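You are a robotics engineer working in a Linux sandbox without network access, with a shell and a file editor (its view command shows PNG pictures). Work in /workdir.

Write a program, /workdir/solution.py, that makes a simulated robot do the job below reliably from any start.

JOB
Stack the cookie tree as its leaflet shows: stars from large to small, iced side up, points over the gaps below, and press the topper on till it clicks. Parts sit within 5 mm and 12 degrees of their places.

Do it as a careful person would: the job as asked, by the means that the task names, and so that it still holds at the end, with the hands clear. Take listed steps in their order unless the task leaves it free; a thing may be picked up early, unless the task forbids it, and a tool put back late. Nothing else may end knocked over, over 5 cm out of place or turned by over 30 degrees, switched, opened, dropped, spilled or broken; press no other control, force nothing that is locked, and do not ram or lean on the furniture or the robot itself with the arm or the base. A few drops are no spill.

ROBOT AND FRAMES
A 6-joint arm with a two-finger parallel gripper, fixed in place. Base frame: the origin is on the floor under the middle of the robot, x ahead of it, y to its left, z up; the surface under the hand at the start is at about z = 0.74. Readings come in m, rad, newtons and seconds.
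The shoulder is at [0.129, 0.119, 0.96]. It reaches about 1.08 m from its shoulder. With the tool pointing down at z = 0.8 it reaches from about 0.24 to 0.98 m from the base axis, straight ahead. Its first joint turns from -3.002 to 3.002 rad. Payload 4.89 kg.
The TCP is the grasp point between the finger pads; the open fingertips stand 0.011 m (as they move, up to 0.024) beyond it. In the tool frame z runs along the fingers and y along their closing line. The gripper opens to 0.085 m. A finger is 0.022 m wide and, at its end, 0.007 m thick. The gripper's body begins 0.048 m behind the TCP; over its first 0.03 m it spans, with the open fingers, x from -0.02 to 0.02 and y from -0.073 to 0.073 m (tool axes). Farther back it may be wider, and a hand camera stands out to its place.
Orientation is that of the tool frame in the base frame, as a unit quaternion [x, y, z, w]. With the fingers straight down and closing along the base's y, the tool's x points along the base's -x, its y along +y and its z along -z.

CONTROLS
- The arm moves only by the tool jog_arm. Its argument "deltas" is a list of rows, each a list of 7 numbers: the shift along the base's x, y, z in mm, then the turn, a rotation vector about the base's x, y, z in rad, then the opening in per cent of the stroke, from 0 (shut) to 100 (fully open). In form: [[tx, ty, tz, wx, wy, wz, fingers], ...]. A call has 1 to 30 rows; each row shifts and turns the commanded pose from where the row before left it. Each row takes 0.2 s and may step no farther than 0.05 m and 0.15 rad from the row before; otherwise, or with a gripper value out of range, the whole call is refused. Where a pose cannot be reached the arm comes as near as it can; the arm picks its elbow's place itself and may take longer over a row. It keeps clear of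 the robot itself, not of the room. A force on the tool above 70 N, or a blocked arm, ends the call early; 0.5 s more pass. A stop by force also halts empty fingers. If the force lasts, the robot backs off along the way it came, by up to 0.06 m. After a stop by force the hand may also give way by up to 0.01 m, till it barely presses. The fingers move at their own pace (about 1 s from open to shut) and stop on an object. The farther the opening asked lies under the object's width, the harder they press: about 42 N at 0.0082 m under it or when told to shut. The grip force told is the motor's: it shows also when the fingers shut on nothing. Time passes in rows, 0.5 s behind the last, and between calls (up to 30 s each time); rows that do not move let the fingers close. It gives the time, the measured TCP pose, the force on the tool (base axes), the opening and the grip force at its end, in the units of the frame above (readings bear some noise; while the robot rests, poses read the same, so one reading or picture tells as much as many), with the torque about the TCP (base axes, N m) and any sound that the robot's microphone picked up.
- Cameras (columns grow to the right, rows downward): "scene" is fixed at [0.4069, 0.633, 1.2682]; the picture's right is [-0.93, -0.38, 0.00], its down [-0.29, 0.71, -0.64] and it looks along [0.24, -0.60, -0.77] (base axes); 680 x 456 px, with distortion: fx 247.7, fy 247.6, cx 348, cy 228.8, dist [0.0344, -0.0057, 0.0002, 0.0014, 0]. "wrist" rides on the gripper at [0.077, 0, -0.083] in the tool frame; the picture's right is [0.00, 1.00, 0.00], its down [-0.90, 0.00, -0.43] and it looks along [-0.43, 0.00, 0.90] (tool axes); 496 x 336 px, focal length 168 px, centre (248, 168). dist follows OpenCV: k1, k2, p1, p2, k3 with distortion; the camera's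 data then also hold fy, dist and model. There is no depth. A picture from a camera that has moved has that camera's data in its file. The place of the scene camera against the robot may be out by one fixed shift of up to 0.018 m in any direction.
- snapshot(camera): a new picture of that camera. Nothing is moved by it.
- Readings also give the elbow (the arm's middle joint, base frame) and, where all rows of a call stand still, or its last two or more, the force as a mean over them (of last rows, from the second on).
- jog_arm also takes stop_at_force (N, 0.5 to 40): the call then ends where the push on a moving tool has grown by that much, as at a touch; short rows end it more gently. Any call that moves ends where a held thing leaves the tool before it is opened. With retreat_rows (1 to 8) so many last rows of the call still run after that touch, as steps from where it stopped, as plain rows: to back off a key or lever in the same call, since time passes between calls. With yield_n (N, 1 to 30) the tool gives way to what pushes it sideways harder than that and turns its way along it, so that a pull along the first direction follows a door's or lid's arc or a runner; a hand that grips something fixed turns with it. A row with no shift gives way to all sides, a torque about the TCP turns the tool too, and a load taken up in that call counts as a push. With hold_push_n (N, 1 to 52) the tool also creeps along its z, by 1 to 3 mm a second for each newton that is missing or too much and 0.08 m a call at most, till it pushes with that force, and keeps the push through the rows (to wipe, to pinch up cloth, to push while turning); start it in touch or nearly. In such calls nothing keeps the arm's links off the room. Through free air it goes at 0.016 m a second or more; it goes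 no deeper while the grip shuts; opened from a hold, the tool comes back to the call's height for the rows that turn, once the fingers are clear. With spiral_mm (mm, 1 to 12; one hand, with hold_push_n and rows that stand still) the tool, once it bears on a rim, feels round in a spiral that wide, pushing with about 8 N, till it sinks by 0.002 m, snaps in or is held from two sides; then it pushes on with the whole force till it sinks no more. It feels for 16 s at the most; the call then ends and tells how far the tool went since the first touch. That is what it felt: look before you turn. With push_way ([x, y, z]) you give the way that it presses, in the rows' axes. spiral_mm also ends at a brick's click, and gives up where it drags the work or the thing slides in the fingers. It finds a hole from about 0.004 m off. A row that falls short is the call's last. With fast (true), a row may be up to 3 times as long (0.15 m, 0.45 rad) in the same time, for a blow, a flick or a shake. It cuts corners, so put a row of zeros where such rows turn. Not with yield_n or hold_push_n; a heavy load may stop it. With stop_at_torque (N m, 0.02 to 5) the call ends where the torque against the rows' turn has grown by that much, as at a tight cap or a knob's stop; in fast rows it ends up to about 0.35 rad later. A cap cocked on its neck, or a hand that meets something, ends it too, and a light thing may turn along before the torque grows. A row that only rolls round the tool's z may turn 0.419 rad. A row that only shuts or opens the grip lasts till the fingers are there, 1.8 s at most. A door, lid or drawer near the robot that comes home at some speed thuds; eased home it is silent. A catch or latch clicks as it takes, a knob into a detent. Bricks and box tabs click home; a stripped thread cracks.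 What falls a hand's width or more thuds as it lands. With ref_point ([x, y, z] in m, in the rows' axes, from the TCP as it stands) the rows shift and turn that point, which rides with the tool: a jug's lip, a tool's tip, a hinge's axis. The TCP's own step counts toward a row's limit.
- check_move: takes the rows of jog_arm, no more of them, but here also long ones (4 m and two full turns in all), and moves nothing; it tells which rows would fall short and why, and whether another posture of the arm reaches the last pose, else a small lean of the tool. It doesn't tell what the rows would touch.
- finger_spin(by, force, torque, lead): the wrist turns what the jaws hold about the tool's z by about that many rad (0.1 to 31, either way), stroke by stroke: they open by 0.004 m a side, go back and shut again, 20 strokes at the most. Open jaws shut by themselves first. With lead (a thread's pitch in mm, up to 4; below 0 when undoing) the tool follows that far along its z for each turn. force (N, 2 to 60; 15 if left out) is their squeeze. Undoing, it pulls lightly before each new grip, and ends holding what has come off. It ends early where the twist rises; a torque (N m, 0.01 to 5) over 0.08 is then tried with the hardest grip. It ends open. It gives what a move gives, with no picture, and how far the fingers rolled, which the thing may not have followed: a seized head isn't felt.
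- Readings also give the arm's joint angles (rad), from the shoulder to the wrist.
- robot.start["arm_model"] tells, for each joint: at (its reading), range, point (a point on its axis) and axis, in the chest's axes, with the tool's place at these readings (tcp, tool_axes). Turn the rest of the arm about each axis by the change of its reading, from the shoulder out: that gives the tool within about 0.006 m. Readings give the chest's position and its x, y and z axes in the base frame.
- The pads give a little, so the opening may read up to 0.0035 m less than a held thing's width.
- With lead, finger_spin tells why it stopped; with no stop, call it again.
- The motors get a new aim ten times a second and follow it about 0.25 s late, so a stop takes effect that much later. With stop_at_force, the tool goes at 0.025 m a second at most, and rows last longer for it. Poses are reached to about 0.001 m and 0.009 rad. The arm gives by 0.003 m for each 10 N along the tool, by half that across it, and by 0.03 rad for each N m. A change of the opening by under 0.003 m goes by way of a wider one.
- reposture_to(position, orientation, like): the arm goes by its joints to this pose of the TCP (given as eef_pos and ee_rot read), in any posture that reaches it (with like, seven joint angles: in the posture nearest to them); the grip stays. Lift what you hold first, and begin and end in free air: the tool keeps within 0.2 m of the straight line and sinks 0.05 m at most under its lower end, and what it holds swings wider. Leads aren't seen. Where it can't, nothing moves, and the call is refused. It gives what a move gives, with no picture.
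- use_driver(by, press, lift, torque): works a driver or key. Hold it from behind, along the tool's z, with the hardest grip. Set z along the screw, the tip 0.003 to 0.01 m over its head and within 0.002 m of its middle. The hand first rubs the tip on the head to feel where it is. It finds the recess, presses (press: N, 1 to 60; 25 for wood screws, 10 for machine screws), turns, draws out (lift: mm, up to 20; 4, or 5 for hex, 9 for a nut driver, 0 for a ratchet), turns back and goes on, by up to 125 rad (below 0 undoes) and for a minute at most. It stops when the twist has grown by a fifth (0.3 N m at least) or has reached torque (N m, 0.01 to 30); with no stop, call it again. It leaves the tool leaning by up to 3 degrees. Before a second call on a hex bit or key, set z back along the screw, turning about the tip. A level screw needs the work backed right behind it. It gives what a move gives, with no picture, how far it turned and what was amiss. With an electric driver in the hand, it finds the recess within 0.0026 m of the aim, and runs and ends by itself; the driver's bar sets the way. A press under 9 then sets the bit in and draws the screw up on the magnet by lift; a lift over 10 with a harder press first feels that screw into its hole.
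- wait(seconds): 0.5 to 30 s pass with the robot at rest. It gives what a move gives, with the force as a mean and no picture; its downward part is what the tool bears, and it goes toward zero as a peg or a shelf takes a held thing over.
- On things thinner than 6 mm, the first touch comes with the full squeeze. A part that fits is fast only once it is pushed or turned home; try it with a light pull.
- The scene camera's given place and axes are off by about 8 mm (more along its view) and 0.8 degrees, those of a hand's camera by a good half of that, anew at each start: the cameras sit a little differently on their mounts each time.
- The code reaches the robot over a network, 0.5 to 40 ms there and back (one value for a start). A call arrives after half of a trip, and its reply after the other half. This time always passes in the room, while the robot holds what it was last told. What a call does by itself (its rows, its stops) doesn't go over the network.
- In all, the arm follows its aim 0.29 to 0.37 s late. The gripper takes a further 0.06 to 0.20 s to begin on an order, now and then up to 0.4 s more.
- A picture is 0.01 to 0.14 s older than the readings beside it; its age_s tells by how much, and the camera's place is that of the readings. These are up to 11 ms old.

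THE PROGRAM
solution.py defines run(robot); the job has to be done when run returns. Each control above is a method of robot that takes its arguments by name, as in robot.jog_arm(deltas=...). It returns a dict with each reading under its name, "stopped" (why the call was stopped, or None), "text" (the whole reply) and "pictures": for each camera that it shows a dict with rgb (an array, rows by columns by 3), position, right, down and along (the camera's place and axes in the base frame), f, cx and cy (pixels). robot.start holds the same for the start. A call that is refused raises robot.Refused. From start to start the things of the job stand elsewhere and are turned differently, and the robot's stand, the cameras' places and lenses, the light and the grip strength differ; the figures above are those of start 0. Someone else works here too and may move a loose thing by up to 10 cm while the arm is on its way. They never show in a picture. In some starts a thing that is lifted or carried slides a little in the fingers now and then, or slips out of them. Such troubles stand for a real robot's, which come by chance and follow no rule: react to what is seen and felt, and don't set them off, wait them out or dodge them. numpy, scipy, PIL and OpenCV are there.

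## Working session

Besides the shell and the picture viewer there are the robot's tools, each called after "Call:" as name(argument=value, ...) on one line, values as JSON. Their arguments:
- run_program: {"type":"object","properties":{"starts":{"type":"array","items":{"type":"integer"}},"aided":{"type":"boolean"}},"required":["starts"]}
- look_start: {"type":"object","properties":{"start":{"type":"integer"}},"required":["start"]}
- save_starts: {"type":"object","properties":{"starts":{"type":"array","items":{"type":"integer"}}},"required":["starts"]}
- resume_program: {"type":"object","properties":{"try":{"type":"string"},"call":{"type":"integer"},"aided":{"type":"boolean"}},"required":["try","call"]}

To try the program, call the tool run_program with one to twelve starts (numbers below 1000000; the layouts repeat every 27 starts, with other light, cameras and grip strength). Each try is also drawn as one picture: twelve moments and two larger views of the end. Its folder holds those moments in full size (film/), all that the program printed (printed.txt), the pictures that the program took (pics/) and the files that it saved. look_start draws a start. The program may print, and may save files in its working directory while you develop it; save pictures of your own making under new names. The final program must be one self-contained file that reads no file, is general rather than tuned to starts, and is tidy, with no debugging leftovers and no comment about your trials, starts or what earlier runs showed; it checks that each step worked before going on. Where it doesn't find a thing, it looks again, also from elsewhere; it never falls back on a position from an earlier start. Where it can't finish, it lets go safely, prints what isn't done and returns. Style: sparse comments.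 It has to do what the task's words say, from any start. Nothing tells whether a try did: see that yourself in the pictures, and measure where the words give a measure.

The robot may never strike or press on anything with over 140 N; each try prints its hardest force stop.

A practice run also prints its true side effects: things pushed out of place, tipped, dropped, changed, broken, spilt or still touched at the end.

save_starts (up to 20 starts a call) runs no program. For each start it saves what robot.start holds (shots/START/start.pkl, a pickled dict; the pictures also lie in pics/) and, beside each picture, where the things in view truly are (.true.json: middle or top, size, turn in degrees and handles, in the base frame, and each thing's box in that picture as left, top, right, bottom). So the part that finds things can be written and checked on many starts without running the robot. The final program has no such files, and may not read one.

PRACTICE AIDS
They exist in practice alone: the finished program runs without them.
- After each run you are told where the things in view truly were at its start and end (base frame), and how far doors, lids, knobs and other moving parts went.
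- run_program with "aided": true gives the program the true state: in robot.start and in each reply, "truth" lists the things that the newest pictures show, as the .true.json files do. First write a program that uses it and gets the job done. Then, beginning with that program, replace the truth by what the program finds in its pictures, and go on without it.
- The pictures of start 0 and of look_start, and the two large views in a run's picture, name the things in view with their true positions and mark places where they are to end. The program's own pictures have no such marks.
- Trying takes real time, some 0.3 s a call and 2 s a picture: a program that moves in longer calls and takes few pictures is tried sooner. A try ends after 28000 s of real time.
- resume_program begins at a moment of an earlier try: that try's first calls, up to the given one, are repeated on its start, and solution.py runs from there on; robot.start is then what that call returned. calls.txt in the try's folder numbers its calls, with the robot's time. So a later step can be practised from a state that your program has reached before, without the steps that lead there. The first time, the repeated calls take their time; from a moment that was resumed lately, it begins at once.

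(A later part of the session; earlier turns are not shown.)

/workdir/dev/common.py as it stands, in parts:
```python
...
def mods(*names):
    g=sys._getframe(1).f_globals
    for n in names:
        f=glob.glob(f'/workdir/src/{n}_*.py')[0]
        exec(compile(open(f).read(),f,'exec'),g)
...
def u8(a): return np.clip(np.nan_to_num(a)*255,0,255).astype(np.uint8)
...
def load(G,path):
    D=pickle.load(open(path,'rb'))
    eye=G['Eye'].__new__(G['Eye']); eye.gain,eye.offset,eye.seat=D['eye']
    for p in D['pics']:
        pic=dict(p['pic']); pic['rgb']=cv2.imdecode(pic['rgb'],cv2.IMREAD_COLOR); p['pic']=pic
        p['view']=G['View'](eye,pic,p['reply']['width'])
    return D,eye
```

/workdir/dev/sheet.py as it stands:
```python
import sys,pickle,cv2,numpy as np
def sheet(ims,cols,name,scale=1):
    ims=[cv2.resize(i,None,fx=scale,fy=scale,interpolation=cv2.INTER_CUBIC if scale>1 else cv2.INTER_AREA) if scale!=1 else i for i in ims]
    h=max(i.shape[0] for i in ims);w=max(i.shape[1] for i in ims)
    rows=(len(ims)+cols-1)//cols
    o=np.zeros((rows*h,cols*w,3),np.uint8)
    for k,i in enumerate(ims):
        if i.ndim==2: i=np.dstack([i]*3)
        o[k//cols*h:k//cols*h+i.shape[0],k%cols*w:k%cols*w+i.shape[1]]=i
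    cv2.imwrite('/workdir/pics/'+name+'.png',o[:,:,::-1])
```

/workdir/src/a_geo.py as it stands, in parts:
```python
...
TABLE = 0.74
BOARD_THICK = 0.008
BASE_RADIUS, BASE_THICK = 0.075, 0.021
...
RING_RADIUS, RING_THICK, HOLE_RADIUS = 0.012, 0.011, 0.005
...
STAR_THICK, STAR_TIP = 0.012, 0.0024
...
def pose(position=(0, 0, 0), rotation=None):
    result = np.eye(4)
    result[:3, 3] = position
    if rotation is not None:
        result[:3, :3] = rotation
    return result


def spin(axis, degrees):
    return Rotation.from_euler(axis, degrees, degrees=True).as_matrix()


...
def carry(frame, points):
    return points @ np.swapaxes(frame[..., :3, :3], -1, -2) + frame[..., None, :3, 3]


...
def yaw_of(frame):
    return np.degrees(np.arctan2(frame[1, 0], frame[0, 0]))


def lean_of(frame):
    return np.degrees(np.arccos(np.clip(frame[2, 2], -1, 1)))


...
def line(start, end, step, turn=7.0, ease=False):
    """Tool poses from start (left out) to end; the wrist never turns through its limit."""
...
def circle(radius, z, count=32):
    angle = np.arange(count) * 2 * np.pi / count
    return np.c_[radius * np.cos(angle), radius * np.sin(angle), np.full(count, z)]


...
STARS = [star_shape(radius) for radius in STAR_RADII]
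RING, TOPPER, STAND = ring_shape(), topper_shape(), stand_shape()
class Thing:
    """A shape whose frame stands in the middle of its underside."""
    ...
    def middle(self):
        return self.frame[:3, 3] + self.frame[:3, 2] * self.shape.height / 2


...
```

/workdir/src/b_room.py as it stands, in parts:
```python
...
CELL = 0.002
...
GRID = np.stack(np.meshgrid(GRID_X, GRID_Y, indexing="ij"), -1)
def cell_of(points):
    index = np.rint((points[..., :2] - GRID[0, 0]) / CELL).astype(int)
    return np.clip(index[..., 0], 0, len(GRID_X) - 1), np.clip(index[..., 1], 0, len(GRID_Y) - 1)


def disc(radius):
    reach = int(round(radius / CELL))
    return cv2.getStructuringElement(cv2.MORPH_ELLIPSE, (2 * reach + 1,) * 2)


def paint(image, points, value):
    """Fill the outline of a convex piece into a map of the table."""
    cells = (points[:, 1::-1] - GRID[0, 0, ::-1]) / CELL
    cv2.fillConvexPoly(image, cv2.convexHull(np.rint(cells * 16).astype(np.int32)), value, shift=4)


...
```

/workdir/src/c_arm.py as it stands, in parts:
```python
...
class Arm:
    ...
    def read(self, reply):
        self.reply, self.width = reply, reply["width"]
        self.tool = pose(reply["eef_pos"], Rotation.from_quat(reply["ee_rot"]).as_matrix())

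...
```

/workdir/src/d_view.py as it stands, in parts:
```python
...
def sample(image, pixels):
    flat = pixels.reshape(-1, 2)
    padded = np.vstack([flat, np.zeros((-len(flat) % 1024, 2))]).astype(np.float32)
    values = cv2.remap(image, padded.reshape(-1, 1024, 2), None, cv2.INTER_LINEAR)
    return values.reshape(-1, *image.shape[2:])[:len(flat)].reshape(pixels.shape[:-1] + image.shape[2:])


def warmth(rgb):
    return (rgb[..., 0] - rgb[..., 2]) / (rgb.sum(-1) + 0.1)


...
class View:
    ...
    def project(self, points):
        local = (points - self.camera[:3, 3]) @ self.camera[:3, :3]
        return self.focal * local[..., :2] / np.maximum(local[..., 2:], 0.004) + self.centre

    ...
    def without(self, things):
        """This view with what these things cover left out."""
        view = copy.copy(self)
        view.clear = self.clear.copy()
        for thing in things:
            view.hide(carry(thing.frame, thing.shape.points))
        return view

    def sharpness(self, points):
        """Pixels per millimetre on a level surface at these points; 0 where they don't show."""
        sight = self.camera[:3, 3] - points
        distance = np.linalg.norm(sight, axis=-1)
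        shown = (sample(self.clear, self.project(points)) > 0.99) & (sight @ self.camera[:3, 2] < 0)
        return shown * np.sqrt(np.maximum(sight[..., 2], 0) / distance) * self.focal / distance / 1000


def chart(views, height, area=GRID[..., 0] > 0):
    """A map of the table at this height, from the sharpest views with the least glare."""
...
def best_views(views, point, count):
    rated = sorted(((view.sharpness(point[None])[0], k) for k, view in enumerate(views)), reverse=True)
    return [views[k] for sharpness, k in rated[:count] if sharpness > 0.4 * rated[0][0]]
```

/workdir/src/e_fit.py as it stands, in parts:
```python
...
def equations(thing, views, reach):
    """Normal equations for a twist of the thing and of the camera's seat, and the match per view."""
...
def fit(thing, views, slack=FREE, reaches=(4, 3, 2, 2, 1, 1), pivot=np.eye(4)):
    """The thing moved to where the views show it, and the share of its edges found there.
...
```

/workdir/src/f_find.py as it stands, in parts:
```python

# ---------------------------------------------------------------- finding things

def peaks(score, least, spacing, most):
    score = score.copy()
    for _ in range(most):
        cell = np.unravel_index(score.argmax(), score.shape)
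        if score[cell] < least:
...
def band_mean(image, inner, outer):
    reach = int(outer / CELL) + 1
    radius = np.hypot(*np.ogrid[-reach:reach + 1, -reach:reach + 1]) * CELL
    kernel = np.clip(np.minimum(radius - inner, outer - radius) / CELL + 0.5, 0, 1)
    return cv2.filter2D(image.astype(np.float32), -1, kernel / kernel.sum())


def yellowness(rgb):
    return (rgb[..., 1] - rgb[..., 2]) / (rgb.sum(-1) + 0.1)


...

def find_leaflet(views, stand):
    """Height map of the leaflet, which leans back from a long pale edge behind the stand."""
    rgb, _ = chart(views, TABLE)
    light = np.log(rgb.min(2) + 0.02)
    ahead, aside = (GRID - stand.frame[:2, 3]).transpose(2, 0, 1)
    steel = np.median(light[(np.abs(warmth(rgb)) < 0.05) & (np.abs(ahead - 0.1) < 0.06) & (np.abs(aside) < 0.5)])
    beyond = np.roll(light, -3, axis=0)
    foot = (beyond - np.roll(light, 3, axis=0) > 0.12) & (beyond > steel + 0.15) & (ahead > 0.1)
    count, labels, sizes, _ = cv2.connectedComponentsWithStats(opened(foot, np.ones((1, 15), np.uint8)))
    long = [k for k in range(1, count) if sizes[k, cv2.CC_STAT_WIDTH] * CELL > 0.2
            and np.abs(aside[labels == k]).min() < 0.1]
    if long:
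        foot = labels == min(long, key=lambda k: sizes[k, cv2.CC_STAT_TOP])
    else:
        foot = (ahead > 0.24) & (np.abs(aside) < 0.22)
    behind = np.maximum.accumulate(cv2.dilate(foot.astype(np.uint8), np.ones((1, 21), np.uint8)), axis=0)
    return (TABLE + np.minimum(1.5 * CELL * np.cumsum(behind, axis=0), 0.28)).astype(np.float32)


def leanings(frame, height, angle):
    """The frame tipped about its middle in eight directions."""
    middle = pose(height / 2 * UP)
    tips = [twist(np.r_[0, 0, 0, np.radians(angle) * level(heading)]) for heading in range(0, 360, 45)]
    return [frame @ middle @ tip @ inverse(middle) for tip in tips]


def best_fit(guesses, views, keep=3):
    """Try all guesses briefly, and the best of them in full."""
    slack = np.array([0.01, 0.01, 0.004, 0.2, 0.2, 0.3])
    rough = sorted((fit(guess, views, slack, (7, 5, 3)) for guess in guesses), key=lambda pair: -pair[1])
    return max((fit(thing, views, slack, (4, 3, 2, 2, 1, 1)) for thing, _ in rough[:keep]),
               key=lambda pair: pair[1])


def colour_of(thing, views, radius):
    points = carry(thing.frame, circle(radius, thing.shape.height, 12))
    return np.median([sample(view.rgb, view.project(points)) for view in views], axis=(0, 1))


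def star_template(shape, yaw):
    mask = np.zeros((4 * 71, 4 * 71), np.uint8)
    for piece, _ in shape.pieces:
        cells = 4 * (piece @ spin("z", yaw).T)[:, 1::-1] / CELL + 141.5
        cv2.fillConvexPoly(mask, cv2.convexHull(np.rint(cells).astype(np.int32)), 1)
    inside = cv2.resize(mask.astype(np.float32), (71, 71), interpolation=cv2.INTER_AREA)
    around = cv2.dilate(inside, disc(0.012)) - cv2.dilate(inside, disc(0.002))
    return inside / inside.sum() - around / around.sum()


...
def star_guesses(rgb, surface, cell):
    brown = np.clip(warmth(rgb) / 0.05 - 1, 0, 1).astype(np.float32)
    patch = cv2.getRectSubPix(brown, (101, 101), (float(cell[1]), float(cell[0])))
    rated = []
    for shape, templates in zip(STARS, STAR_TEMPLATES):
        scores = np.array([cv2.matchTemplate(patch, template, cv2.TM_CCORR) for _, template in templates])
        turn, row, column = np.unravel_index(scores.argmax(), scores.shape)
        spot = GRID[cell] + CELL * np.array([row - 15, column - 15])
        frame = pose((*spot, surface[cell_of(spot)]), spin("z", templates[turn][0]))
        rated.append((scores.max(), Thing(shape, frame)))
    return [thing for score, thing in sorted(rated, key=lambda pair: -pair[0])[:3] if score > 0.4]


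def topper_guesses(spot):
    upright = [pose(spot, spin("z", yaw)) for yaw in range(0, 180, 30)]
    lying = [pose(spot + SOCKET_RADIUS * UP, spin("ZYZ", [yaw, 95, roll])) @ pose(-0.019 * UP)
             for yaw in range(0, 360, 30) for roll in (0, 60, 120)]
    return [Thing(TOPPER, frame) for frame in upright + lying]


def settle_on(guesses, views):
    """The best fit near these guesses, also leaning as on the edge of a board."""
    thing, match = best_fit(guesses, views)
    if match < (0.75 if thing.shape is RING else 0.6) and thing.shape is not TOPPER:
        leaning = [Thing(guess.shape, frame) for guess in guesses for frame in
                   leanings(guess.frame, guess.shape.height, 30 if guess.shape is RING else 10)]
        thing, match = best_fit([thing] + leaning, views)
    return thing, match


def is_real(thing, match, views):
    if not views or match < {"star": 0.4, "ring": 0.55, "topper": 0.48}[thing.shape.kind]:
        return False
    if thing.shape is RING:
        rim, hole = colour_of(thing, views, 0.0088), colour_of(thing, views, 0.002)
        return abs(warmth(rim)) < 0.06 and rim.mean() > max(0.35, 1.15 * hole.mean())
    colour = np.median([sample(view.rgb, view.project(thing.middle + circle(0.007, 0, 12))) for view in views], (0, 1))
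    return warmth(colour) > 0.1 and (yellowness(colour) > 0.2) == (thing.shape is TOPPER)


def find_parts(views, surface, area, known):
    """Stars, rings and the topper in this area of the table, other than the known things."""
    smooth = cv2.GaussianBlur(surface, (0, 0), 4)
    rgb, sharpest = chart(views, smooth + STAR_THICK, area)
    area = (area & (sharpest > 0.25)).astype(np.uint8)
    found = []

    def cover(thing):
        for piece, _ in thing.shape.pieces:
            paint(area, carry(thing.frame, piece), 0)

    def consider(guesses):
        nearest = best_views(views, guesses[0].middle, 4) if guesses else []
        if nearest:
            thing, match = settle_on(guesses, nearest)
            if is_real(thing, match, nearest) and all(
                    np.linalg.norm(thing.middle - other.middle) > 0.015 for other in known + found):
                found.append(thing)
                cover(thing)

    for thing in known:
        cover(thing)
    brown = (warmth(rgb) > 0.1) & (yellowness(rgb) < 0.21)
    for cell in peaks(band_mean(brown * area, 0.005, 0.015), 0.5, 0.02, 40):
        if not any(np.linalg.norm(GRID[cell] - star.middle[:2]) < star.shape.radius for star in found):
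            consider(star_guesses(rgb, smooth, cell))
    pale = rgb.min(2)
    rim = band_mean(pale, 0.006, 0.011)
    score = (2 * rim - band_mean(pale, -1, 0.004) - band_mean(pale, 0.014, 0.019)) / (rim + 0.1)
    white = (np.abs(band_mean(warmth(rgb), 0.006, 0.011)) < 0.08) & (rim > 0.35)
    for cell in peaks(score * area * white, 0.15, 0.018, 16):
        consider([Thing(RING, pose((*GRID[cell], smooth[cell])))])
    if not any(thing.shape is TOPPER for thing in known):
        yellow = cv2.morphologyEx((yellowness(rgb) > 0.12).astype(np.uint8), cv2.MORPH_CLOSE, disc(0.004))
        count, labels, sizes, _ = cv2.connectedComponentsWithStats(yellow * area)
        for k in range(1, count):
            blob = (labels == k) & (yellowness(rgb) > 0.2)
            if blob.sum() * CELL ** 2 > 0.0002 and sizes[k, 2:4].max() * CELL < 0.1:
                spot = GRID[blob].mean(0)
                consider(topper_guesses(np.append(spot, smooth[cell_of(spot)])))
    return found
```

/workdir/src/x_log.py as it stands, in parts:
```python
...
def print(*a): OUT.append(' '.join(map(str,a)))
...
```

View /workdir/pics/s6.png

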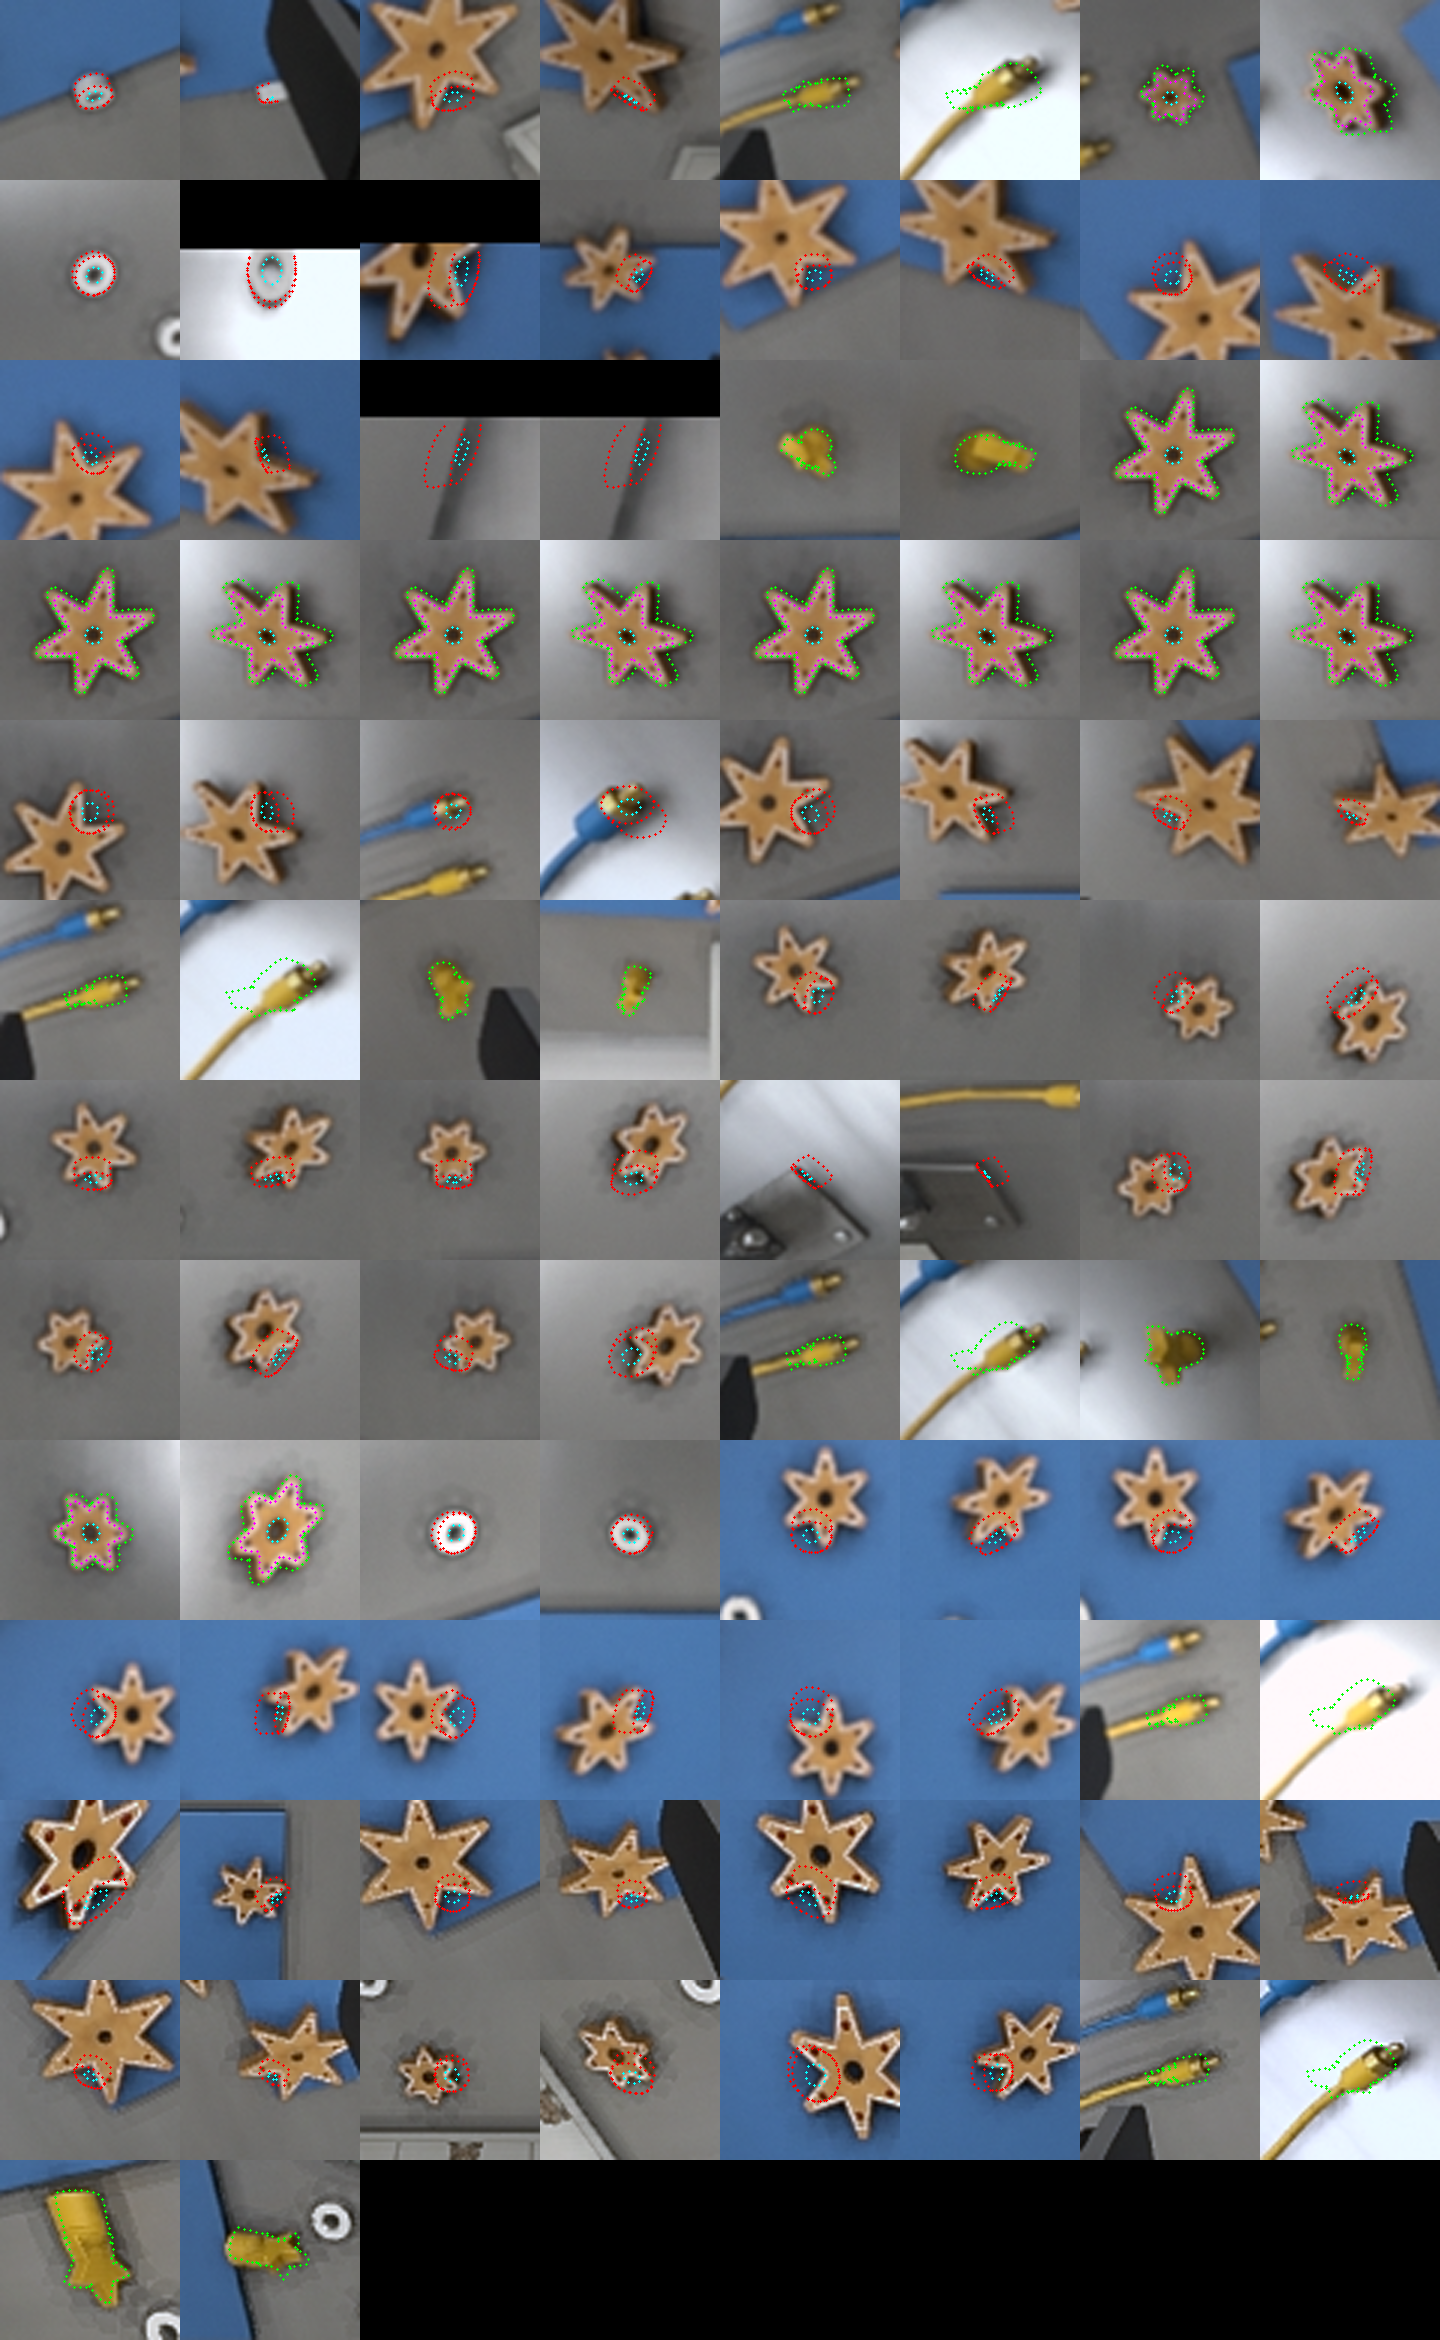

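```bash
cd /workdir && cat > dev/t14.py <<'E'
from common import *
mods('a','b','d','e','f'); G=globals()
ims=[];C={}
for s in range(27):
    D,eye=load(G,f'surveys/{s}.pkl'); F=D['first']
    V=[p['view'].without([Thing(STAND,F['stand'])]) for p in D['pics'][1:]]
    rgb,sh=chart(V,TABLE); C[s]=(rgb,F['stand'])
    i,j=cell_of(F['stand'][:3,3])
    ims.append(u8(rgb*1.2)[i+70:i+210,j-150:j+150][::-1,::-1])
pickle.dump(C,open('dev/charts.pkl','wb'))
sheet(ims,4,'s6')
E
python3 dev/t14.py
```

```text
(no output)
```

View /workdir/pics/s6.png

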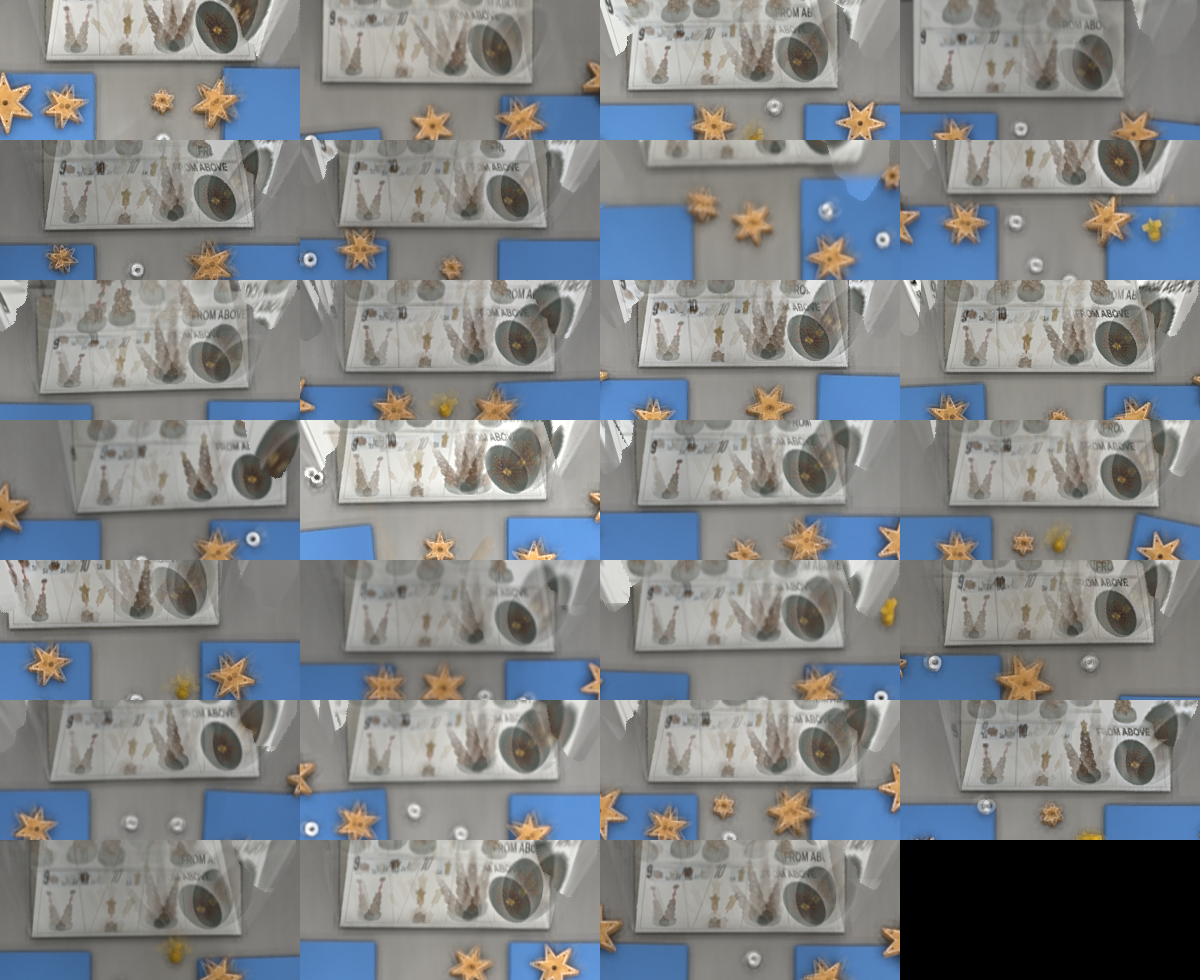

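```bash
cd /workdir && python3 - <<'E'
s=open('src/f_find.py').read()
a=s.index('def find_leaflet'); b=s.index('def leanings')
s=s[:a]+'''def find_leaflet(views, stand):
    """Height map of the leaflet, which leans back from a long pale edge behind the stand."""
    rgb, sharpest = chart(views, TABLE)
    light = np.log(rgb.min(2) + 0.02)
    ahead, aside = (GRID - stand.frame[:2, 3]).transpose(2, 0, 1)
    plain = cv2.erode(((np.abs(warmth(rgb)) < 0.1) & (sharpest > 0.1)).astype(np.uint8), disc(0.006))
    step = np.clip(np.roll(light, -2, axis=0) - np.roll(light, 2, axis=0), -0.1, 0.25) * plain
    behind_stand = (ahead > 0.09) & (ahead < 0.48) & (np.abs(aside) < 0.2)
    half = int(LEAFLET_WIDTH / 2 / CELL)
    edges = []
    for rise in range(-16, 17):
        kernel = cv2.line(np.zeros((33, 2 * half + 1), np.float32), (0, 16 - rise), (2 * half, 16 + rise), 1)
        score = cv2.filter2D(step, -1, kernel / kernel.sum()) * behind_stand
        edges += [(score[cell], rise / half, *GRID[cell]) for cell in peaks(score, 0.06, 0.1, 1)]
    if not edges:
        return np.full(light.shape, TABLE, np.float32)
    _, slope, x, y = max(edges)
    depth = GRID[..., 0] - x - slope * (GRID[..., 1] - y)
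    inside = (depth > -0.003) & (np.abs(GRID[..., 1] - y) < LEAFLET_WIDTH / 2 + 0.015)
    return (TABLE + inside * np.clip(1.5 * depth, 0.008, 0.28)).astype(np.float32)


'''+s[b:]
a=s.index('def colour_of'); b=s.index('def star_template')
s=s[:a]+s[b:]
a=s.index('def is_real'); b=s.index('def find_parts')
s=s[:a]+'''def colours_at(thing, points, views):
    """The colour of each of these points of a thing, as a median over the views that show it."""
    pixels = [view.project(carry(thing.frame, points)) for view in views]
    rgb = np.array([sample(view.rgb, where) for view, where in zip(views, pixels)])
    hidden = np.array([sample(view.clear, where) < 0.99 for view, where in zip(views, pixels)])
    median = np.ma.median(np.ma.array(rgb, mask=hidden[..., None].repeat(3, 2)), axis=0)
    return median.filled(0)[~hidden.all(0)]


def is_real(thing, match, views):
    """Whether a fitted shape has enough of its edges, and the right colour all over."""
    shape = thing.shape
    if not views or match < {"star": 0.25, "ring": 0.42, "topper": 0.33}[shape.kind]:
        return False
    if shape is RING:
        rim = colours_at(thing, circle(0.0085, RING_THICK, 12), views)
        around = colours_at(thing, circle(0.02, 0, 12), views)
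        hole = colours_at(thing, circle(0.0015, RING_THICK - 0.002, 4), views)
        if min(len(rim), len(around), len(hole)) < 3:
            return False
        darker = min(np.median(around.min(1)), hole.mean())
        return np.mean((np.abs(warmth(rim)) < 0.07) & (rim.mean(1) > max(0.35, 1.12 * darker))) > 0.7
    inner = np.vstack([0.55 * piece + 0.45 * piece.mean(0) for piece, _ in shape.pieces])
    rgb = colours_at(thing, inner[inner[:, 2] > 0.5 * STAR_THICK], views)
    if len(rgb) < 10 or np.mean(warmth(rgb) > 0.07) < 0.85:
        return False
    return (np.median(hue(rgb)) > YELLOW) == (shape is TOPPER)


'''+s[b:]
s=s.replace('''def yellowness(rgb):
    return (rgb[..., 1] - rgb[..., 2]) / (rgb.sum(-1) + 0.1)
''','''def hue(rgb):
    """Among warm colours: 0 for red, 1 for yellow."""
    return (rgb[..., 1] - rgb[..., 2]) / np.maximum(rgb[..., 0] - rgb[..., 2], 0.01)
''')
a=s.index('def find_parts')
s=s[:a]+'''def find_parts(views, surface, area, known):
    """Stars, rings and the topper in this area of the table, other than the known things."""
    smooth = cv2.GaussianBlur(surface, (0, 0), 4)
    rgb, sharpest = chart(views, smooth + STAR_THICK, area)
    area = (area & (sharpest > 0.25)).astype(np.uint8)
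    found = []

    def cover(thing):
        paint(area, carry(thing.frame, thing.shape.points), 0)

    def consider(guesses):
        nearest = best_views(views, guesses[0].middle, 4) if guesses else []
        if nearest:
            thing, match = settle_on(guesses, nearest)
            if is_real(thing, match, nearest) and all(
                    np.linalg.norm(thing.middle - other.middle) > 0.015 for other in known + found):
                found.append(thing)
                cover(thing)

    for thing in known:
        cover(thing)
    warm, yellow = warmth(rgb) > 0.1, hue(rgb) > YELLOW
    for cell in peaks(band_mean(warm * ~yellow * area, 0.005, 0.015), 0.5, 0.02, 40):
        if area[cell]:
            consider(star_guesses(rgb, smooth, cell))
    pale = rgb.min(2)
    rim = band_mean(pale, 0.006, 0.011)
    score = (2 * rim - band_mean(pale, -1, 0.004) - band_mean(pale, 0.014, 0.019)) / (rim + 0.1)
    white = (np.abs(band_mean(warmth(rgb), 0.006, 0.011)) < 0.08) & (rim > 0.35)
    for cell in peaks(score * area * white, 0.15, 0.018, 16):
        consider([Thing(RING, pose((*GRID[cell], smooth[cell])))])
    if not any(thing.shape is TOPPER for thing in known):
        blobs = cv2.morphologyEx((yellow & (warmth(rgb) > 0.06)).astype(np.uint8), cv2.MORPH_CLOSE, disc(0.004))
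        count, labels, sizes, _ = cv2.connectedComponentsWithStats(blobs)
        for k in range(1, count):
            blob = (labels == k) & warm & (area > 0)
            if blob.sum() * CELL ** 2 > 0.0002 and sizes[k, 2:4].max() * CELL < 0.1:
                spot = GRID[blob].mean(0)
                consider(topper_guesses(np.append(spot, smooth[cell_of(spot)])))
    return found
'''
s=s.replace('''finding things

''','''finding things

YELLOW = 0.63


''',1)
open('src/f_find.py','w').write(s)
s=open('src/a_geo.py').read()
s=s.replace("BOARD_THICK = 0.008","BOARD_THICK, LEAFLET_WIDTH = 0.008, 0.42")
open('src/a_geo.py','w').write(s)
E
cat > dev/t13.py <<'E'
from common import *
mods('a','b','d','e','f'); G=globals()
ims=[];R=[]
_real=is_real
def is_real(thing,match,views):
    r=_real(thing,match,views)
    sh=thing.shape
    if sh is RING: 
        rim=colours_at(thing,circle(.0085,.011,12),views); info=(np.median(rim.mean(1)) if len(rim) else 0,0)
    else:
        inner=np.vstack([0.55*p+0.45*p.mean(0) for p,_ in sh.pieces]); rgb=colours_at(thing,inner[inner[:,2]>.006],views); info=(np.mean(warmth(rgb)>.07),np.median(hue(rgb)))
    R.append((s,sh.kind,r,match,*info))
    if (not r and match>.3): print('   no',sh.kind,int(sh.radius*2000),thing.middle.round(3),'l%.0f q%.2f'%(lean_of(thing.frame),match),'%.2f %.2f'%info)
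    return r
out={}
for s in map(int,sys.argv[1:]):
    D,eye=load(G,f'surveys/{s}.pkl'); F=D['first']; st=Thing(STAND,F['stand'])
    V=[p['view'].without([st]) for p in D['pics'][1:]]
    t=time.process_time()
    leaf=find_leaflet(V,st); t1=time.process_time()
    ahead,aside=(GRID-F['stand'][:2,3]).transpose(2,0,1)
    area=(leaf<=TABLE)&(GRID[...,0]>.26)&(ahead<.42)&(np.abs(aside)<.62)
    off=np.linalg.norm(GRID-F['stand'][:2,3],axis=2)>.02
    P=find_parts(V,F['surface'],area&off,[]); m=leaf>TABLE
    print(s,len(P),'rings',sum(p.shape is RING for p in P),'stars',len({p.shape for p in P if p.shape in STARS}),'top',['%.0f'%lean_of(p.frame) for p in P if p.shape is TOPPER],'leaf %.3f %.3f'%(ahead[m].min(),aside[m].mean()),'cpu %.1f %.1f'%(t1-t,time.process_time()-t1))
    pickle.dump(dict(leaflet=leaf,area=area,parts=[(p.shape.kind,p.shape.radius,p.frame) for p in P]),open(f'surveys/new{s}.pkl','wb'))
for k in('star','ring','topper'):
    a=np.array([r[3:] for r in R if r[1]==k and r[2]]); print(k,a.min(0),a.max(0))
E
export OMP_NUM_THREADS=1; python3 dev/t13.py 0 1 2 3 4 6 7 8 9 10 11 12 > /tmp/a.txt & python3 dev/t13.py 15 16 17 18 19 20 21 22 23 24 25 26 > /tmp/b.txt; wait; cat /tmp/a.txt /tmp/b.txt
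```

```text
   no ring 24 [0.322 0.348 0.747] l44 q0.41 0.15 0.00
   no ring 24 [ 0.646 -0.252  0.747] l38 q0.46 0.49 0.00
0 17 rings 8 stars 8 top ['1'] leaf 0.296 -0.002 cpu 1.4 5.0
   no ring 24 [0.923 0.321 0.747] l49 q0.40 0.36 0.00
   no ring 24 [ 0.826 -0.583  0.745] l32 q0.48 0.25 0.00
   no ring 24 [ 0.696 -0.244  0.748] l50 q0.33 0.52 0.00
1 17 rings 8 stars 8 top ['1'] leaf 0.251 0.043 cpu 1.4 5.5
   no ring 24 [0.283 0.298 0.744] l42 q0.39 0.25 0.00
   no ring 24 [ 0.537 -0.161  0.748] l29 q0.30 0.39 0.00
   no ring 24 [ 0.52  -0.147  0.748] l33 q0.39 0.41 0.00
2 17 rings 8 stars 8 top ['3'] leaf 0.238 0.032 cpu 1.4 5.2
   no star 44 [0.578 0.068 0.756] l0 q0.65 0.70 0.42
3 16 rings 8 stars 7 top ['3'] leaf 0.223 0.063 cpu 1.3 7.3
   no ring 24 [ 0.712 -0.263  0.741] l14 q0.45 0.38 0.00
   no ring 24 [0.31  0.271 0.746] l35 q0.39 0.44 0.00
   no ring 24 [0.336 0.224 0.745] l41 q0.38 0.53 0.00
   no ring 24 [0.613 0.569 0.751] l28 q0.36 0.37 0.00
   no ring 24 [0.328 0.301 0.746] l40 q0.36 0.44 0.00
4 17 rings 8 stars 8 top ['105'] leaf 0.240 0.003 cpu 1.4 4.1
   no star 54 [0.718 0.444 0.756] l1 q0.59 0.83 0.45
   no ring 24 [0.733 0.461 0.751] l36 q0.32 0.39 0.00
   no ring 24 [0.737 0.443 0.754] l42 q0.34 0.47 0.00
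   no ring 24 [0.71  0.464 0.752] l43 q0.33 0.54 0.00
6 16 rings 8 stars 5 top ['3'] leaf 0.366 -0.004 cpu 1.3 8.5
   no ring 24 [ 0.592 -0.201  0.742] l48 q0.46 0.29 0.00
   no ring 24 [0.822 0.116 0.744] l38 q0.54 0.36 0.00
   no ring 24 [0.842 0.066 0.744] l11 q0.37 0.61 0.00
   no ring 24 [0.786 0.312 0.741] l44 q0.41 0.46 0.00
7 18 rings 9 stars 8 top ['1'] leaf 0.314 -0.008 cpu 1.4 5.7
8 17 rings 8 stars 8 top ['1'] leaf 0.192 0.014 cpu 1.5 6.0
   no ring 24 [0.276 0.204 0.747] l36 q0.36 0.21 0.00
   no ring 24 [ 0.543 -0.318  0.745] l28 q0.40 0.31 0.00
   no ring 24 [ 0.563 -0.322  0.748] l21 q0.35 0.37 0.00
   no ring 24 [ 0.526 -0.338  0.741] l39 q0.37 0.50 0.00
9 17 rings 8 stars 8 top ['2'] leaf 0.236 0.000 cpu 1.5 5.3
   no star 54 [0.655 0.509 0.755] l0 q0.80 0.80 0.50
   no ring 24 [0.661 0.524 0.754] l48 q0.59 0.47 0.00
   no ring 24 [0.671 0.509 0.754] l47 q0.52 0.52 0.00
   no ring 24 [0.667 0.492 0.753] l40 q0.45 0.36 0.00
   no ring 24 [0.645 0.529 0.753] l34 q0.41 0.48 0.00
   no ring 24 [0.646 0.489 0.756] l36 q0.48 0.54 0.00
   no ring 24 [0.635 0.509 0.753] l39 q0.45 0.47 0.00
   no ring 24 [ 0.628 -0.434  0.745] l33 q0.49 0.28 0.00
10 16 rings 8 stars 7 top ['0'] leaf 0.241 0.013 cpu 1.5 5.1
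   no ring 24 [0.279 0.2   0.744] l30 q0.41 0.10 0.00
   no ring 24 [ 0.543 -0.404  0.745] l39 q0.46 0.46 0.00
11 17 rings 8 stars 8 top ['1'] leaf 0.233 0.002 cpu 1.4 4.2
   no ring 24 [0.375 0.248 0.747] l10 q0.31 0.10 0.00
   no ring 24 [0.373 0.257 0.745] l49 q0.36 0.27 0.00
   no ring 24 [0.362 0.229 0.746] l38 q0.33 0.47 0.00
12 17 rings 8 stars 8 top ['5'] leaf 0.234 -0.061 cpu 1.5 7.0
star [0.2804 0.8667 0.4653] [0.8385 1.     0.5499]
ring [0.4855 0.4203 0.    ] [0.8901 0.9615 0.    ]
topper [0.5326 1.     0.6977] [0.7257 1.     0.7347]
   no ring 24 [ 0.602 -0.281  0.747] l11 q0.34 0.35 0.00
   no ring 24 [0.654 0.517 0.748] l43 q0.36 0.35 0.00
   no ring 24 [ 0.662 -0.293  0.747] l33 q0.44 0.47 0.00
   no ring 24 [0.732 0.176 0.744] l28 q0.38 0.36 0.00
   no ring 24 [ 0.496 -0.353  0.746] l40 q0.45 0.41 0.00
   no ring 24 [0.752 0.208 0.745] l41 q0.43 0.40 0.00
15 17 rings 8 stars 7 top ['3'] leaf 0.247 -0.008 cpu 1.5 6.7
   no ring 24 [ 0.421 -0.181  0.746] l56 q0.37 0.46 0.00
   no ring 24 [ 0.626 -0.534  0.744] l32 q0.47 0.26 0.00
   no ring 24 [ 0.496 -0.402  0.746] l39 q0.47 0.40 0.00
   no ring 24 [0.532 0.19  0.751] l50 q0.43 0.25 0.00
   no ring 24 [ 0.667 -0.531  0.746] l35 q0.51 0.24 0.00
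   no ring 24 [0.656 0.501 0.749] l37 q0.44 0.30 0.00
   no ring 24 [ 0.427 -0.203  0.74 ] l22 q0.31 0.50 0.00
   no ring 24 [ 0.686 -0.53   0.747] l32 q0.40 0.29 0.00
16 17 rings 8 stars 8 top ['3'] leaf 0.281 0.071 cpu 1.4 5.7
   no star 54 [0.715 0.433 0.756] l1 q0.57 0.80 0.45
   no ring 24 [0.372 0.83  0.745] l34 q0.32 0.28 0.00
17 16 rings 8 stars 7 top ['4'] leaf 0.232 -0.000 cpu 1.5 8.5
   no star 44 [ 0.595 -0.075  0.755] l2 q0.62 0.77 0.46
   no ring 24 [ 0.496 -0.453  0.746] l40 q0.40 0.44 0.00
18 16 rings 8 stars 7 top ['3'] leaf 0.236 0.021 cpu 1.4 6.7
   no star 44 [ 0.677 -0.021  0.755] l1 q0.77 0.73 0.46
   no ring 24 [0.951 0.433 0.748] l43 q0.48 0.35 0.00
19 16 rings 8 stars 7 top ['3'] leaf 0.249 0.002 cpu 1.4 4.2
   no ring 24 [ 0.629 -0.434  0.744] l32 q0.46 0.26 0.00
   no ring 24 [0.433 0.307 0.745] l40 q0.32 0.47 0.00
   no ring 24 [0.42  0.326 0.745] l44 q0.36 0.50 0.00
   no ring 24 [0.401 0.289 0.745] l34 q0.33 0.41 0.00
20 17 rings 8 stars 8 top ['3'] leaf 0.255 -0.010 cpu 1.4 7.5
   no star 54 [0.744 0.38  0.756] l2 q0.60 0.77 0.43
   no ring 24 [0.765 0.384 0.752] l33 q0.36 0.38 0.00
   no ring 24 [0.755 0.399 0.751] l40 q0.39 0.40 0.00
   no ring 24 [0.757 0.361 0.755] l44 q0.32 0.50 0.00
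   no ring 24 [0.733 0.399 0.75 ] l36 q0.33 0.43 0.00
   no ring 24 [0.736 0.36  0.752] l36 q0.34 0.46 0.00
   no ring 24 [0.722 0.381 0.748] l6 q0.31 0.43 0.00
21 16 rings 8 stars 7 top ['4'] leaf 0.253 -0.007 cpu 1.4 6.4
   no ring 24 [ 0.609 -0.12   0.748] l40 q0.36 0.40 0.00
   no ring 24 [ 0.596 -0.452  0.747] l40 q0.42 0.44 0.00
   no ring 24 [0.883 0.494 0.74 ] l43 q0.42 0.45 0.00
22 17 rings 8 stars 8 top ['1'] leaf 0.254 -0.007 cpu 1.5 5.8
   no ring 24 [0.899 0.384 0.749] l45 q0.39 0.34 0.00
   no ring 24 [ 0.786 -0.382  0.745] l32 q0.38 0.26 0.00
   no ring 24 [0.33  0.326 0.746] l34 q0.32 0.27 0.00
23 17 rings 8 stars 8 top ['86'] leaf 0.234 -0.032 cpu 1.4 5.5
   no star 44 [ 0.752 -0.046  0.755] l2 q0.69 0.83 0.44
   no ring 24 [ 0.768 -0.432  0.745] l33 q0.50 0.21 0.00
24 16 rings 8 stars 7 top ['3'] leaf 0.225 0.028 cpu 1.4 5.3
   no star 44 [ 0.808 -0.093  0.756] l2 q0.69 0.80 0.47
   no ring 24 [ 0.819 -0.08   0.756] l23 q0.36 0.46 0.00
   no ring 24 [0.425 0.202 0.748] l34 q0.32 0.18 0.00
   no ring 24 [ 0.826 -0.096  0.752] l40 q0.36 0.44 0.00
   no ring 24 [ 0.814 -0.107  0.754] l47 q0.43 0.50 0.00
   no ring 24 [ 0.804 -0.074  0.753] l42 q0.42 0.55 0.00
   no ring 24 [ 0.789 -0.087  0.753] l38 q0.36 0.36 0.00
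25 16 rings 8 stars 6 top ['1'] leaf 0.241 0.007 cpu 1.4 5.9
   no ring 24 [0.368 0.25  0.747] l35 q0.35 0.45 0.00
   no ring 24 [0.678 0.289 0.75 ] l45 q0.31 0.29 0.00
   no ring 24 [0.379 0.281 0.746] l46 q0.38 0.29 0.00
26 17 rings 8 stars 8 top ['2'] leaf 0.232 0.019 cpu 1.3 5.1
star [0.3384 0.8667 0.4403] [0.8063 1.     0.5352]
ring [0.516 0.637 0.   ] [0.905  0.9555 0.    ]
topper [0.4355 1.     0.6983] [0.7287 1.     0.7357]
```

```bash
cd /workdir && python3 - <<'E'
s=open('src/f_find.py').read()
s=s.replace('''    inner = np.vstack([0.55 * piece + 0.45 * piece.mean(0) for piece, _ in shape.pieces])
    rgb = colours_at(thing, inner[inner[:, 2] > 0.5 * STAR_THICK], views)
    if len(rgb) < 10 or''','''    inner = np.vstack([0.55 * piece + 0.45 * piece.mean(0) for piece, _ in shape.pieces])
    rgb = colours_at(thing, inner if shape is TOPPER else circle(0.009, STAR_THICK), views)
    if len(rgb) < 10 or''').replace("max(0.35, 1.12 * darker)","max(0.5, 1.12 * darker)")
open('src/f_find.py','w').write(s)
E
cat > dev/t15.py <<'E'
from common import *
mods('a','b','d','e','f'); G=globals()
for s in (6,15,25):
    D,eye=load(G,f'surveys/{s}.pkl'); F=D['first']; st=Thing(STAND,F['stand'])
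    V=[p['view'].without([st]) for p in D['pics'][1:]]
    T={round(t['size'][0],3):t for p in D['pics'] for t in p['truth'] if t['name']=='star cookie'}
    N=pickle.load(open(f'surveys/new{s}.pkl','rb'))
    for k,r,f in N['parts']:
        if k!='star': continue
        t=min(T.values(),key=lambda t:np.linalg.norm(t['centre'][:2]-f[:2,3]))
        if abs(t['size'][0]-2*r)>.003 and np.linalg.norm(t['centre'][:2]-f[:2,3])<.05:
            vs=best_views(V,f[:3,3],4)
            print(s,t['size'][0],t['centre'],t['tilt'],'as',2*r,f[:3,3],lean_of(f),['%.2f'%v.sharpness(f[None,:3,3])[0] for v in vs])
            for sh in STARS:
                if abs(sh.radius-r)<.011:
                    th,q=settle_on([Thing(sh,f)],vs); print('    ',sh.radius*2,'%.2f'%q,th.frame[:3,3],'%.0f'%lean_of(th.frame))
E
python3 dev/t15.py
```

```text
6 0.084 [0.867, 0.178, 0.746] 0 as 0.094 [0.8669 0.178  0.7401] 6.480218970585223 ['0.36', '0.33', '0.30', '0.29']
     0.114 0.19 [0.8684 0.1781 0.737 ] 16
     0.10400000000000001 0.24 [0.8696 0.178  0.7358] 13
     0.094 0.31 [0.8672 0.1782 0.7395] 7
     0.084 0.43 [0.8672 0.1775 0.7407] 1
     0.07400000000000001 0.34 [0.8667 0.1785 0.7403] 3
6 0.064 [0.9, 0.278, 0.751] 9 as 0.07400000000000001 [0.9012 0.278  0.7425] 12.888327927119983 ['0.35', '0.32', '0.28', '0.27']
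     0.094 0.19 [0.9011 0.2784 0.7414] 20
     0.084 0.23 [0.9023 0.2784 0.741 ] 16
     0.07400000000000001 0.28 [0.9014 0.2778 0.7422] 13
     0.064 0.38 [0.8998 0.2785 0.7456] 9
     0.054000000000000006 0.33 [0.899  0.2785 0.7445] 9
15 0.074 [0.632, -0.292, 0.752] 10 as 0.064 [ 0.6319 -0.289   0.7468] 11.369418192953901 ['0.43', '0.34', '0.24', '0.19']
     0.084 0.40 [ 0.6306 -0.2902  0.7464] 16
     0.07400000000000001 0.56 [ 0.6319 -0.2905  0.7466] 12
     0.064 0.47 [ 0.6319 -0.2884  0.7477] 12
     0.054000000000000006 0.40 [ 0.6312 -0.289   0.7471] 8
     0.044 0.35 [ 0.6315 -0.2896  0.7475] 9
25 0.084 [0.954, 0.056, 0.746] 0 as 0.094 [0.9534 0.0551 0.7413] 5.741630676989763 ['0.42', '0.40', '0.36', '0.36']
     0.114 0.19 [0.9526 0.054  0.7399] 15
     0.10400000000000001 0.25 [0.9531 0.0546 0.7412] 11
     0.094 0.39 [0.9533 0.055  0.7414] 6
     0.084 0.58 [0.9539 0.0553 0.7412] 1
     0.07400000000000001 0.43 [0.9527 0.0542 0.7401] 4
```

```bash
cd /workdir && python3 - <<'E'
s=open('src/f_find.py').read()
a=s.index('def best_fit'); b=s.index('def star_template')
s=s[:a]+'''def best_fit(guesses, views, keep=3):
    """Try all guesses briefly, and the best of them in full."""
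    rough = sorted((fit(guess, views, LOOSE, (7, 5, 3)) for guess in guesses), key=lambda pair: -pair[1])
    return max((fit(thing, views, LOOSE) for thing, _ in rough[:keep]), key=lambda pair: pair[1])


def best_size(star, match, views):
    """Go through the next sizes for as long as they match better."""
    first = STARS.index(star.shape)
    for shapes in (STARS[first + 1:], STARS[:first][::-1]):
        for shape in shapes:
            other, other_match = fit(Thing(shape, star.frame), views, LOOSE)
            if other_match <= match:
                break
            star, match = other, other_match
    return star, match


'''+s[b:]
a=s.index('def settle_on'); b=s.index('def colours_at')
s=s[:a]+'''def settle_on(guesses, views):
    """The best fit near these guesses, also leaning as on the edge of a board."""
    thing, match = best_fit(guesses, views)
    if thing.shape in STARS:
        thing, match = best_size(thing, match, views)
    if match < (0.75 if thing.shape is RING else 0.55) and thing.shape is not TOPPER:
        upright = guesses[0].frame if thing.shape is RING else pose(thing.frame[:3, 3], spin("z", yaw_of(thing.frame)))
        frames = leanings(upright, thing.shape.height, 30 if thing.shape is RING else 10)
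        thing, match = best_fit([thing] + [Thing(thing.shape, frame) for frame in frames], views, 2)
    return thing, match


'''+s[b:]
s=s.replace("key=lambda pair: -pair[0])[:3] if score > 0.4]","key=lambda pair: -pair[0])[:2] if score > 0.4]")
open('src/f_find.py','w').write(s)
s=open('src/e_fit.py').read()
s=s.replace("FLAT = ","LOOSE = np.array([0.01, 0.01, 0.004, 0.2, 0.2, 0.3])\nFLAT = ")
open('src/e_fit.py','w').write(s)
E
sed -i "s/if (not r and match>.3)/if (not r and match>.3 and sh is not RING)/" dev/t13.py
cat > dev/t16.py <<'E'
from common import *
mods('a','b','d','e','f'); G=globals()
for s in (5,13,14,0,3,6,17,18,21,23):
    D,eye=load(G,f'surveys/{s}.pkl'); F=D['first']; st=Thing(STAND,F['stand'])
    V=[p['view'] for p in D['pics']]
    print(s,' '.join('%d:%.2f'%tuple(m[0]) if len(m:=equations(st,[v],1)[2]) else '-' for v in V))
E
export OMP_NUM_THREADS=1; python3 dev/t16.py; python3 dev/t13.py 0 1 2 3 4 6 7 8 9 10 11 12 > /tmp/a.txt & python3 dev/t13.py 15 16 17 18 19 20 21 22 23 24 25 26 > /tmp/b.txt; wait; cat /tmp/a.txt /tmp/b.txt | cut -c1-200 | grep -v "17 rings 8 stars 8"
```

```text
5 136:0.35 213:0.65 - 286:0.04 35:0.03 165:0.06 68:0.10 101:0.07 263:0.13 264:0.05 191:0.05 246:0.07
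13 134:0.64 206:0.69 - 281:0.04 35:0.04 150:0.10 66:0.14 83:0.10 261:0.06 258:0.05 191:0.09 242:0.06
14 138:0.49 215:0.65 - 282:0.06 34:0.04 142:0.09 72:0.16 79:0.14 265:0.07 264:0.16 193:0.14 248:0.08
0 139:0.61 201:0.64 - 270:0.49 34:0.47 156:0.65 64:0.75 104:0.77 259:0.51 258:0.62 189:0.55 240:0.57
3 140:0.49 204:0.51 - 292:0.43 31:0.39 145:0.58 68:0.72 97:0.61 265:0.31 259:0.41 194:0.40 246:0.49
6 135:0.46 209:0.59 - 258:0.40 41:0.29 173:0.53 74:0.58 65:0.62 250:0.38 255:0.41 187:0.38 240:0.46
17 140:0.42 209:0.59 - 279:0.40 31:0.30 160:0.49 69:0.65 116:0.50 264:0.34 261:0.38 192:0.37 242:0.44
18 146:0.50 207:0.65 - 277:0.41 28:0.38 134:0.55 67:0.67 124:0.62 270:0.39 260:0.44 197:0.44 248:0.43
21 137:0.50 203:0.62 - 273:0.45 30:0.42 158:0.60 68:0.72 119:0.59 262:0.36 258:0.41 189:0.44 236:0.48
23 140:0.62 226:0.71 - 275:0.51 38:0.43 159:0.64 72:0.77 71:0.74 263:0.55 262:0.55 190:0.56 242:0.60
1 17 rings 8 stars 7 top ['1'] leaf 0.251 0.043 cpu 1.3 5.1
3 17 rings 8 stars 7 top ['3'] leaf 0.223 0.063 cpu 1.3 5.5
star [0.3385 0.7    0.418 ] [0.8385 1.     0.5499]
ring [0.6083 0.6403 0.    ] [0.8901 0.9615 0.    ]
topper [0.5326 1.     0.6977] [0.7257 1.     0.7347]
15 17 rings 8 stars 7 top ['3'] leaf 0.247 -0.008 cpu 1.3 4.3
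23 17 rings 8 stars 7 top ['86'] leaf 0.234 -0.032 cpu 1.5 5.0
25 17 rings 8 stars 7 top ['1'] leaf 0.241 0.007 cpu 1.5 5.3
26 17 rings 8 stars 7 top ['2'] leaf 0.232 0.019 cpu 1.5 4.6
star [0.3384 0.7333 0.4323] [0.8063 1.     0.5352]
ring [0.516 0.637 0.   ] [0.905  0.9555 0.    ]
topper [0.4355 1.     0.6983] [0.7287 1.     0.7357]
```

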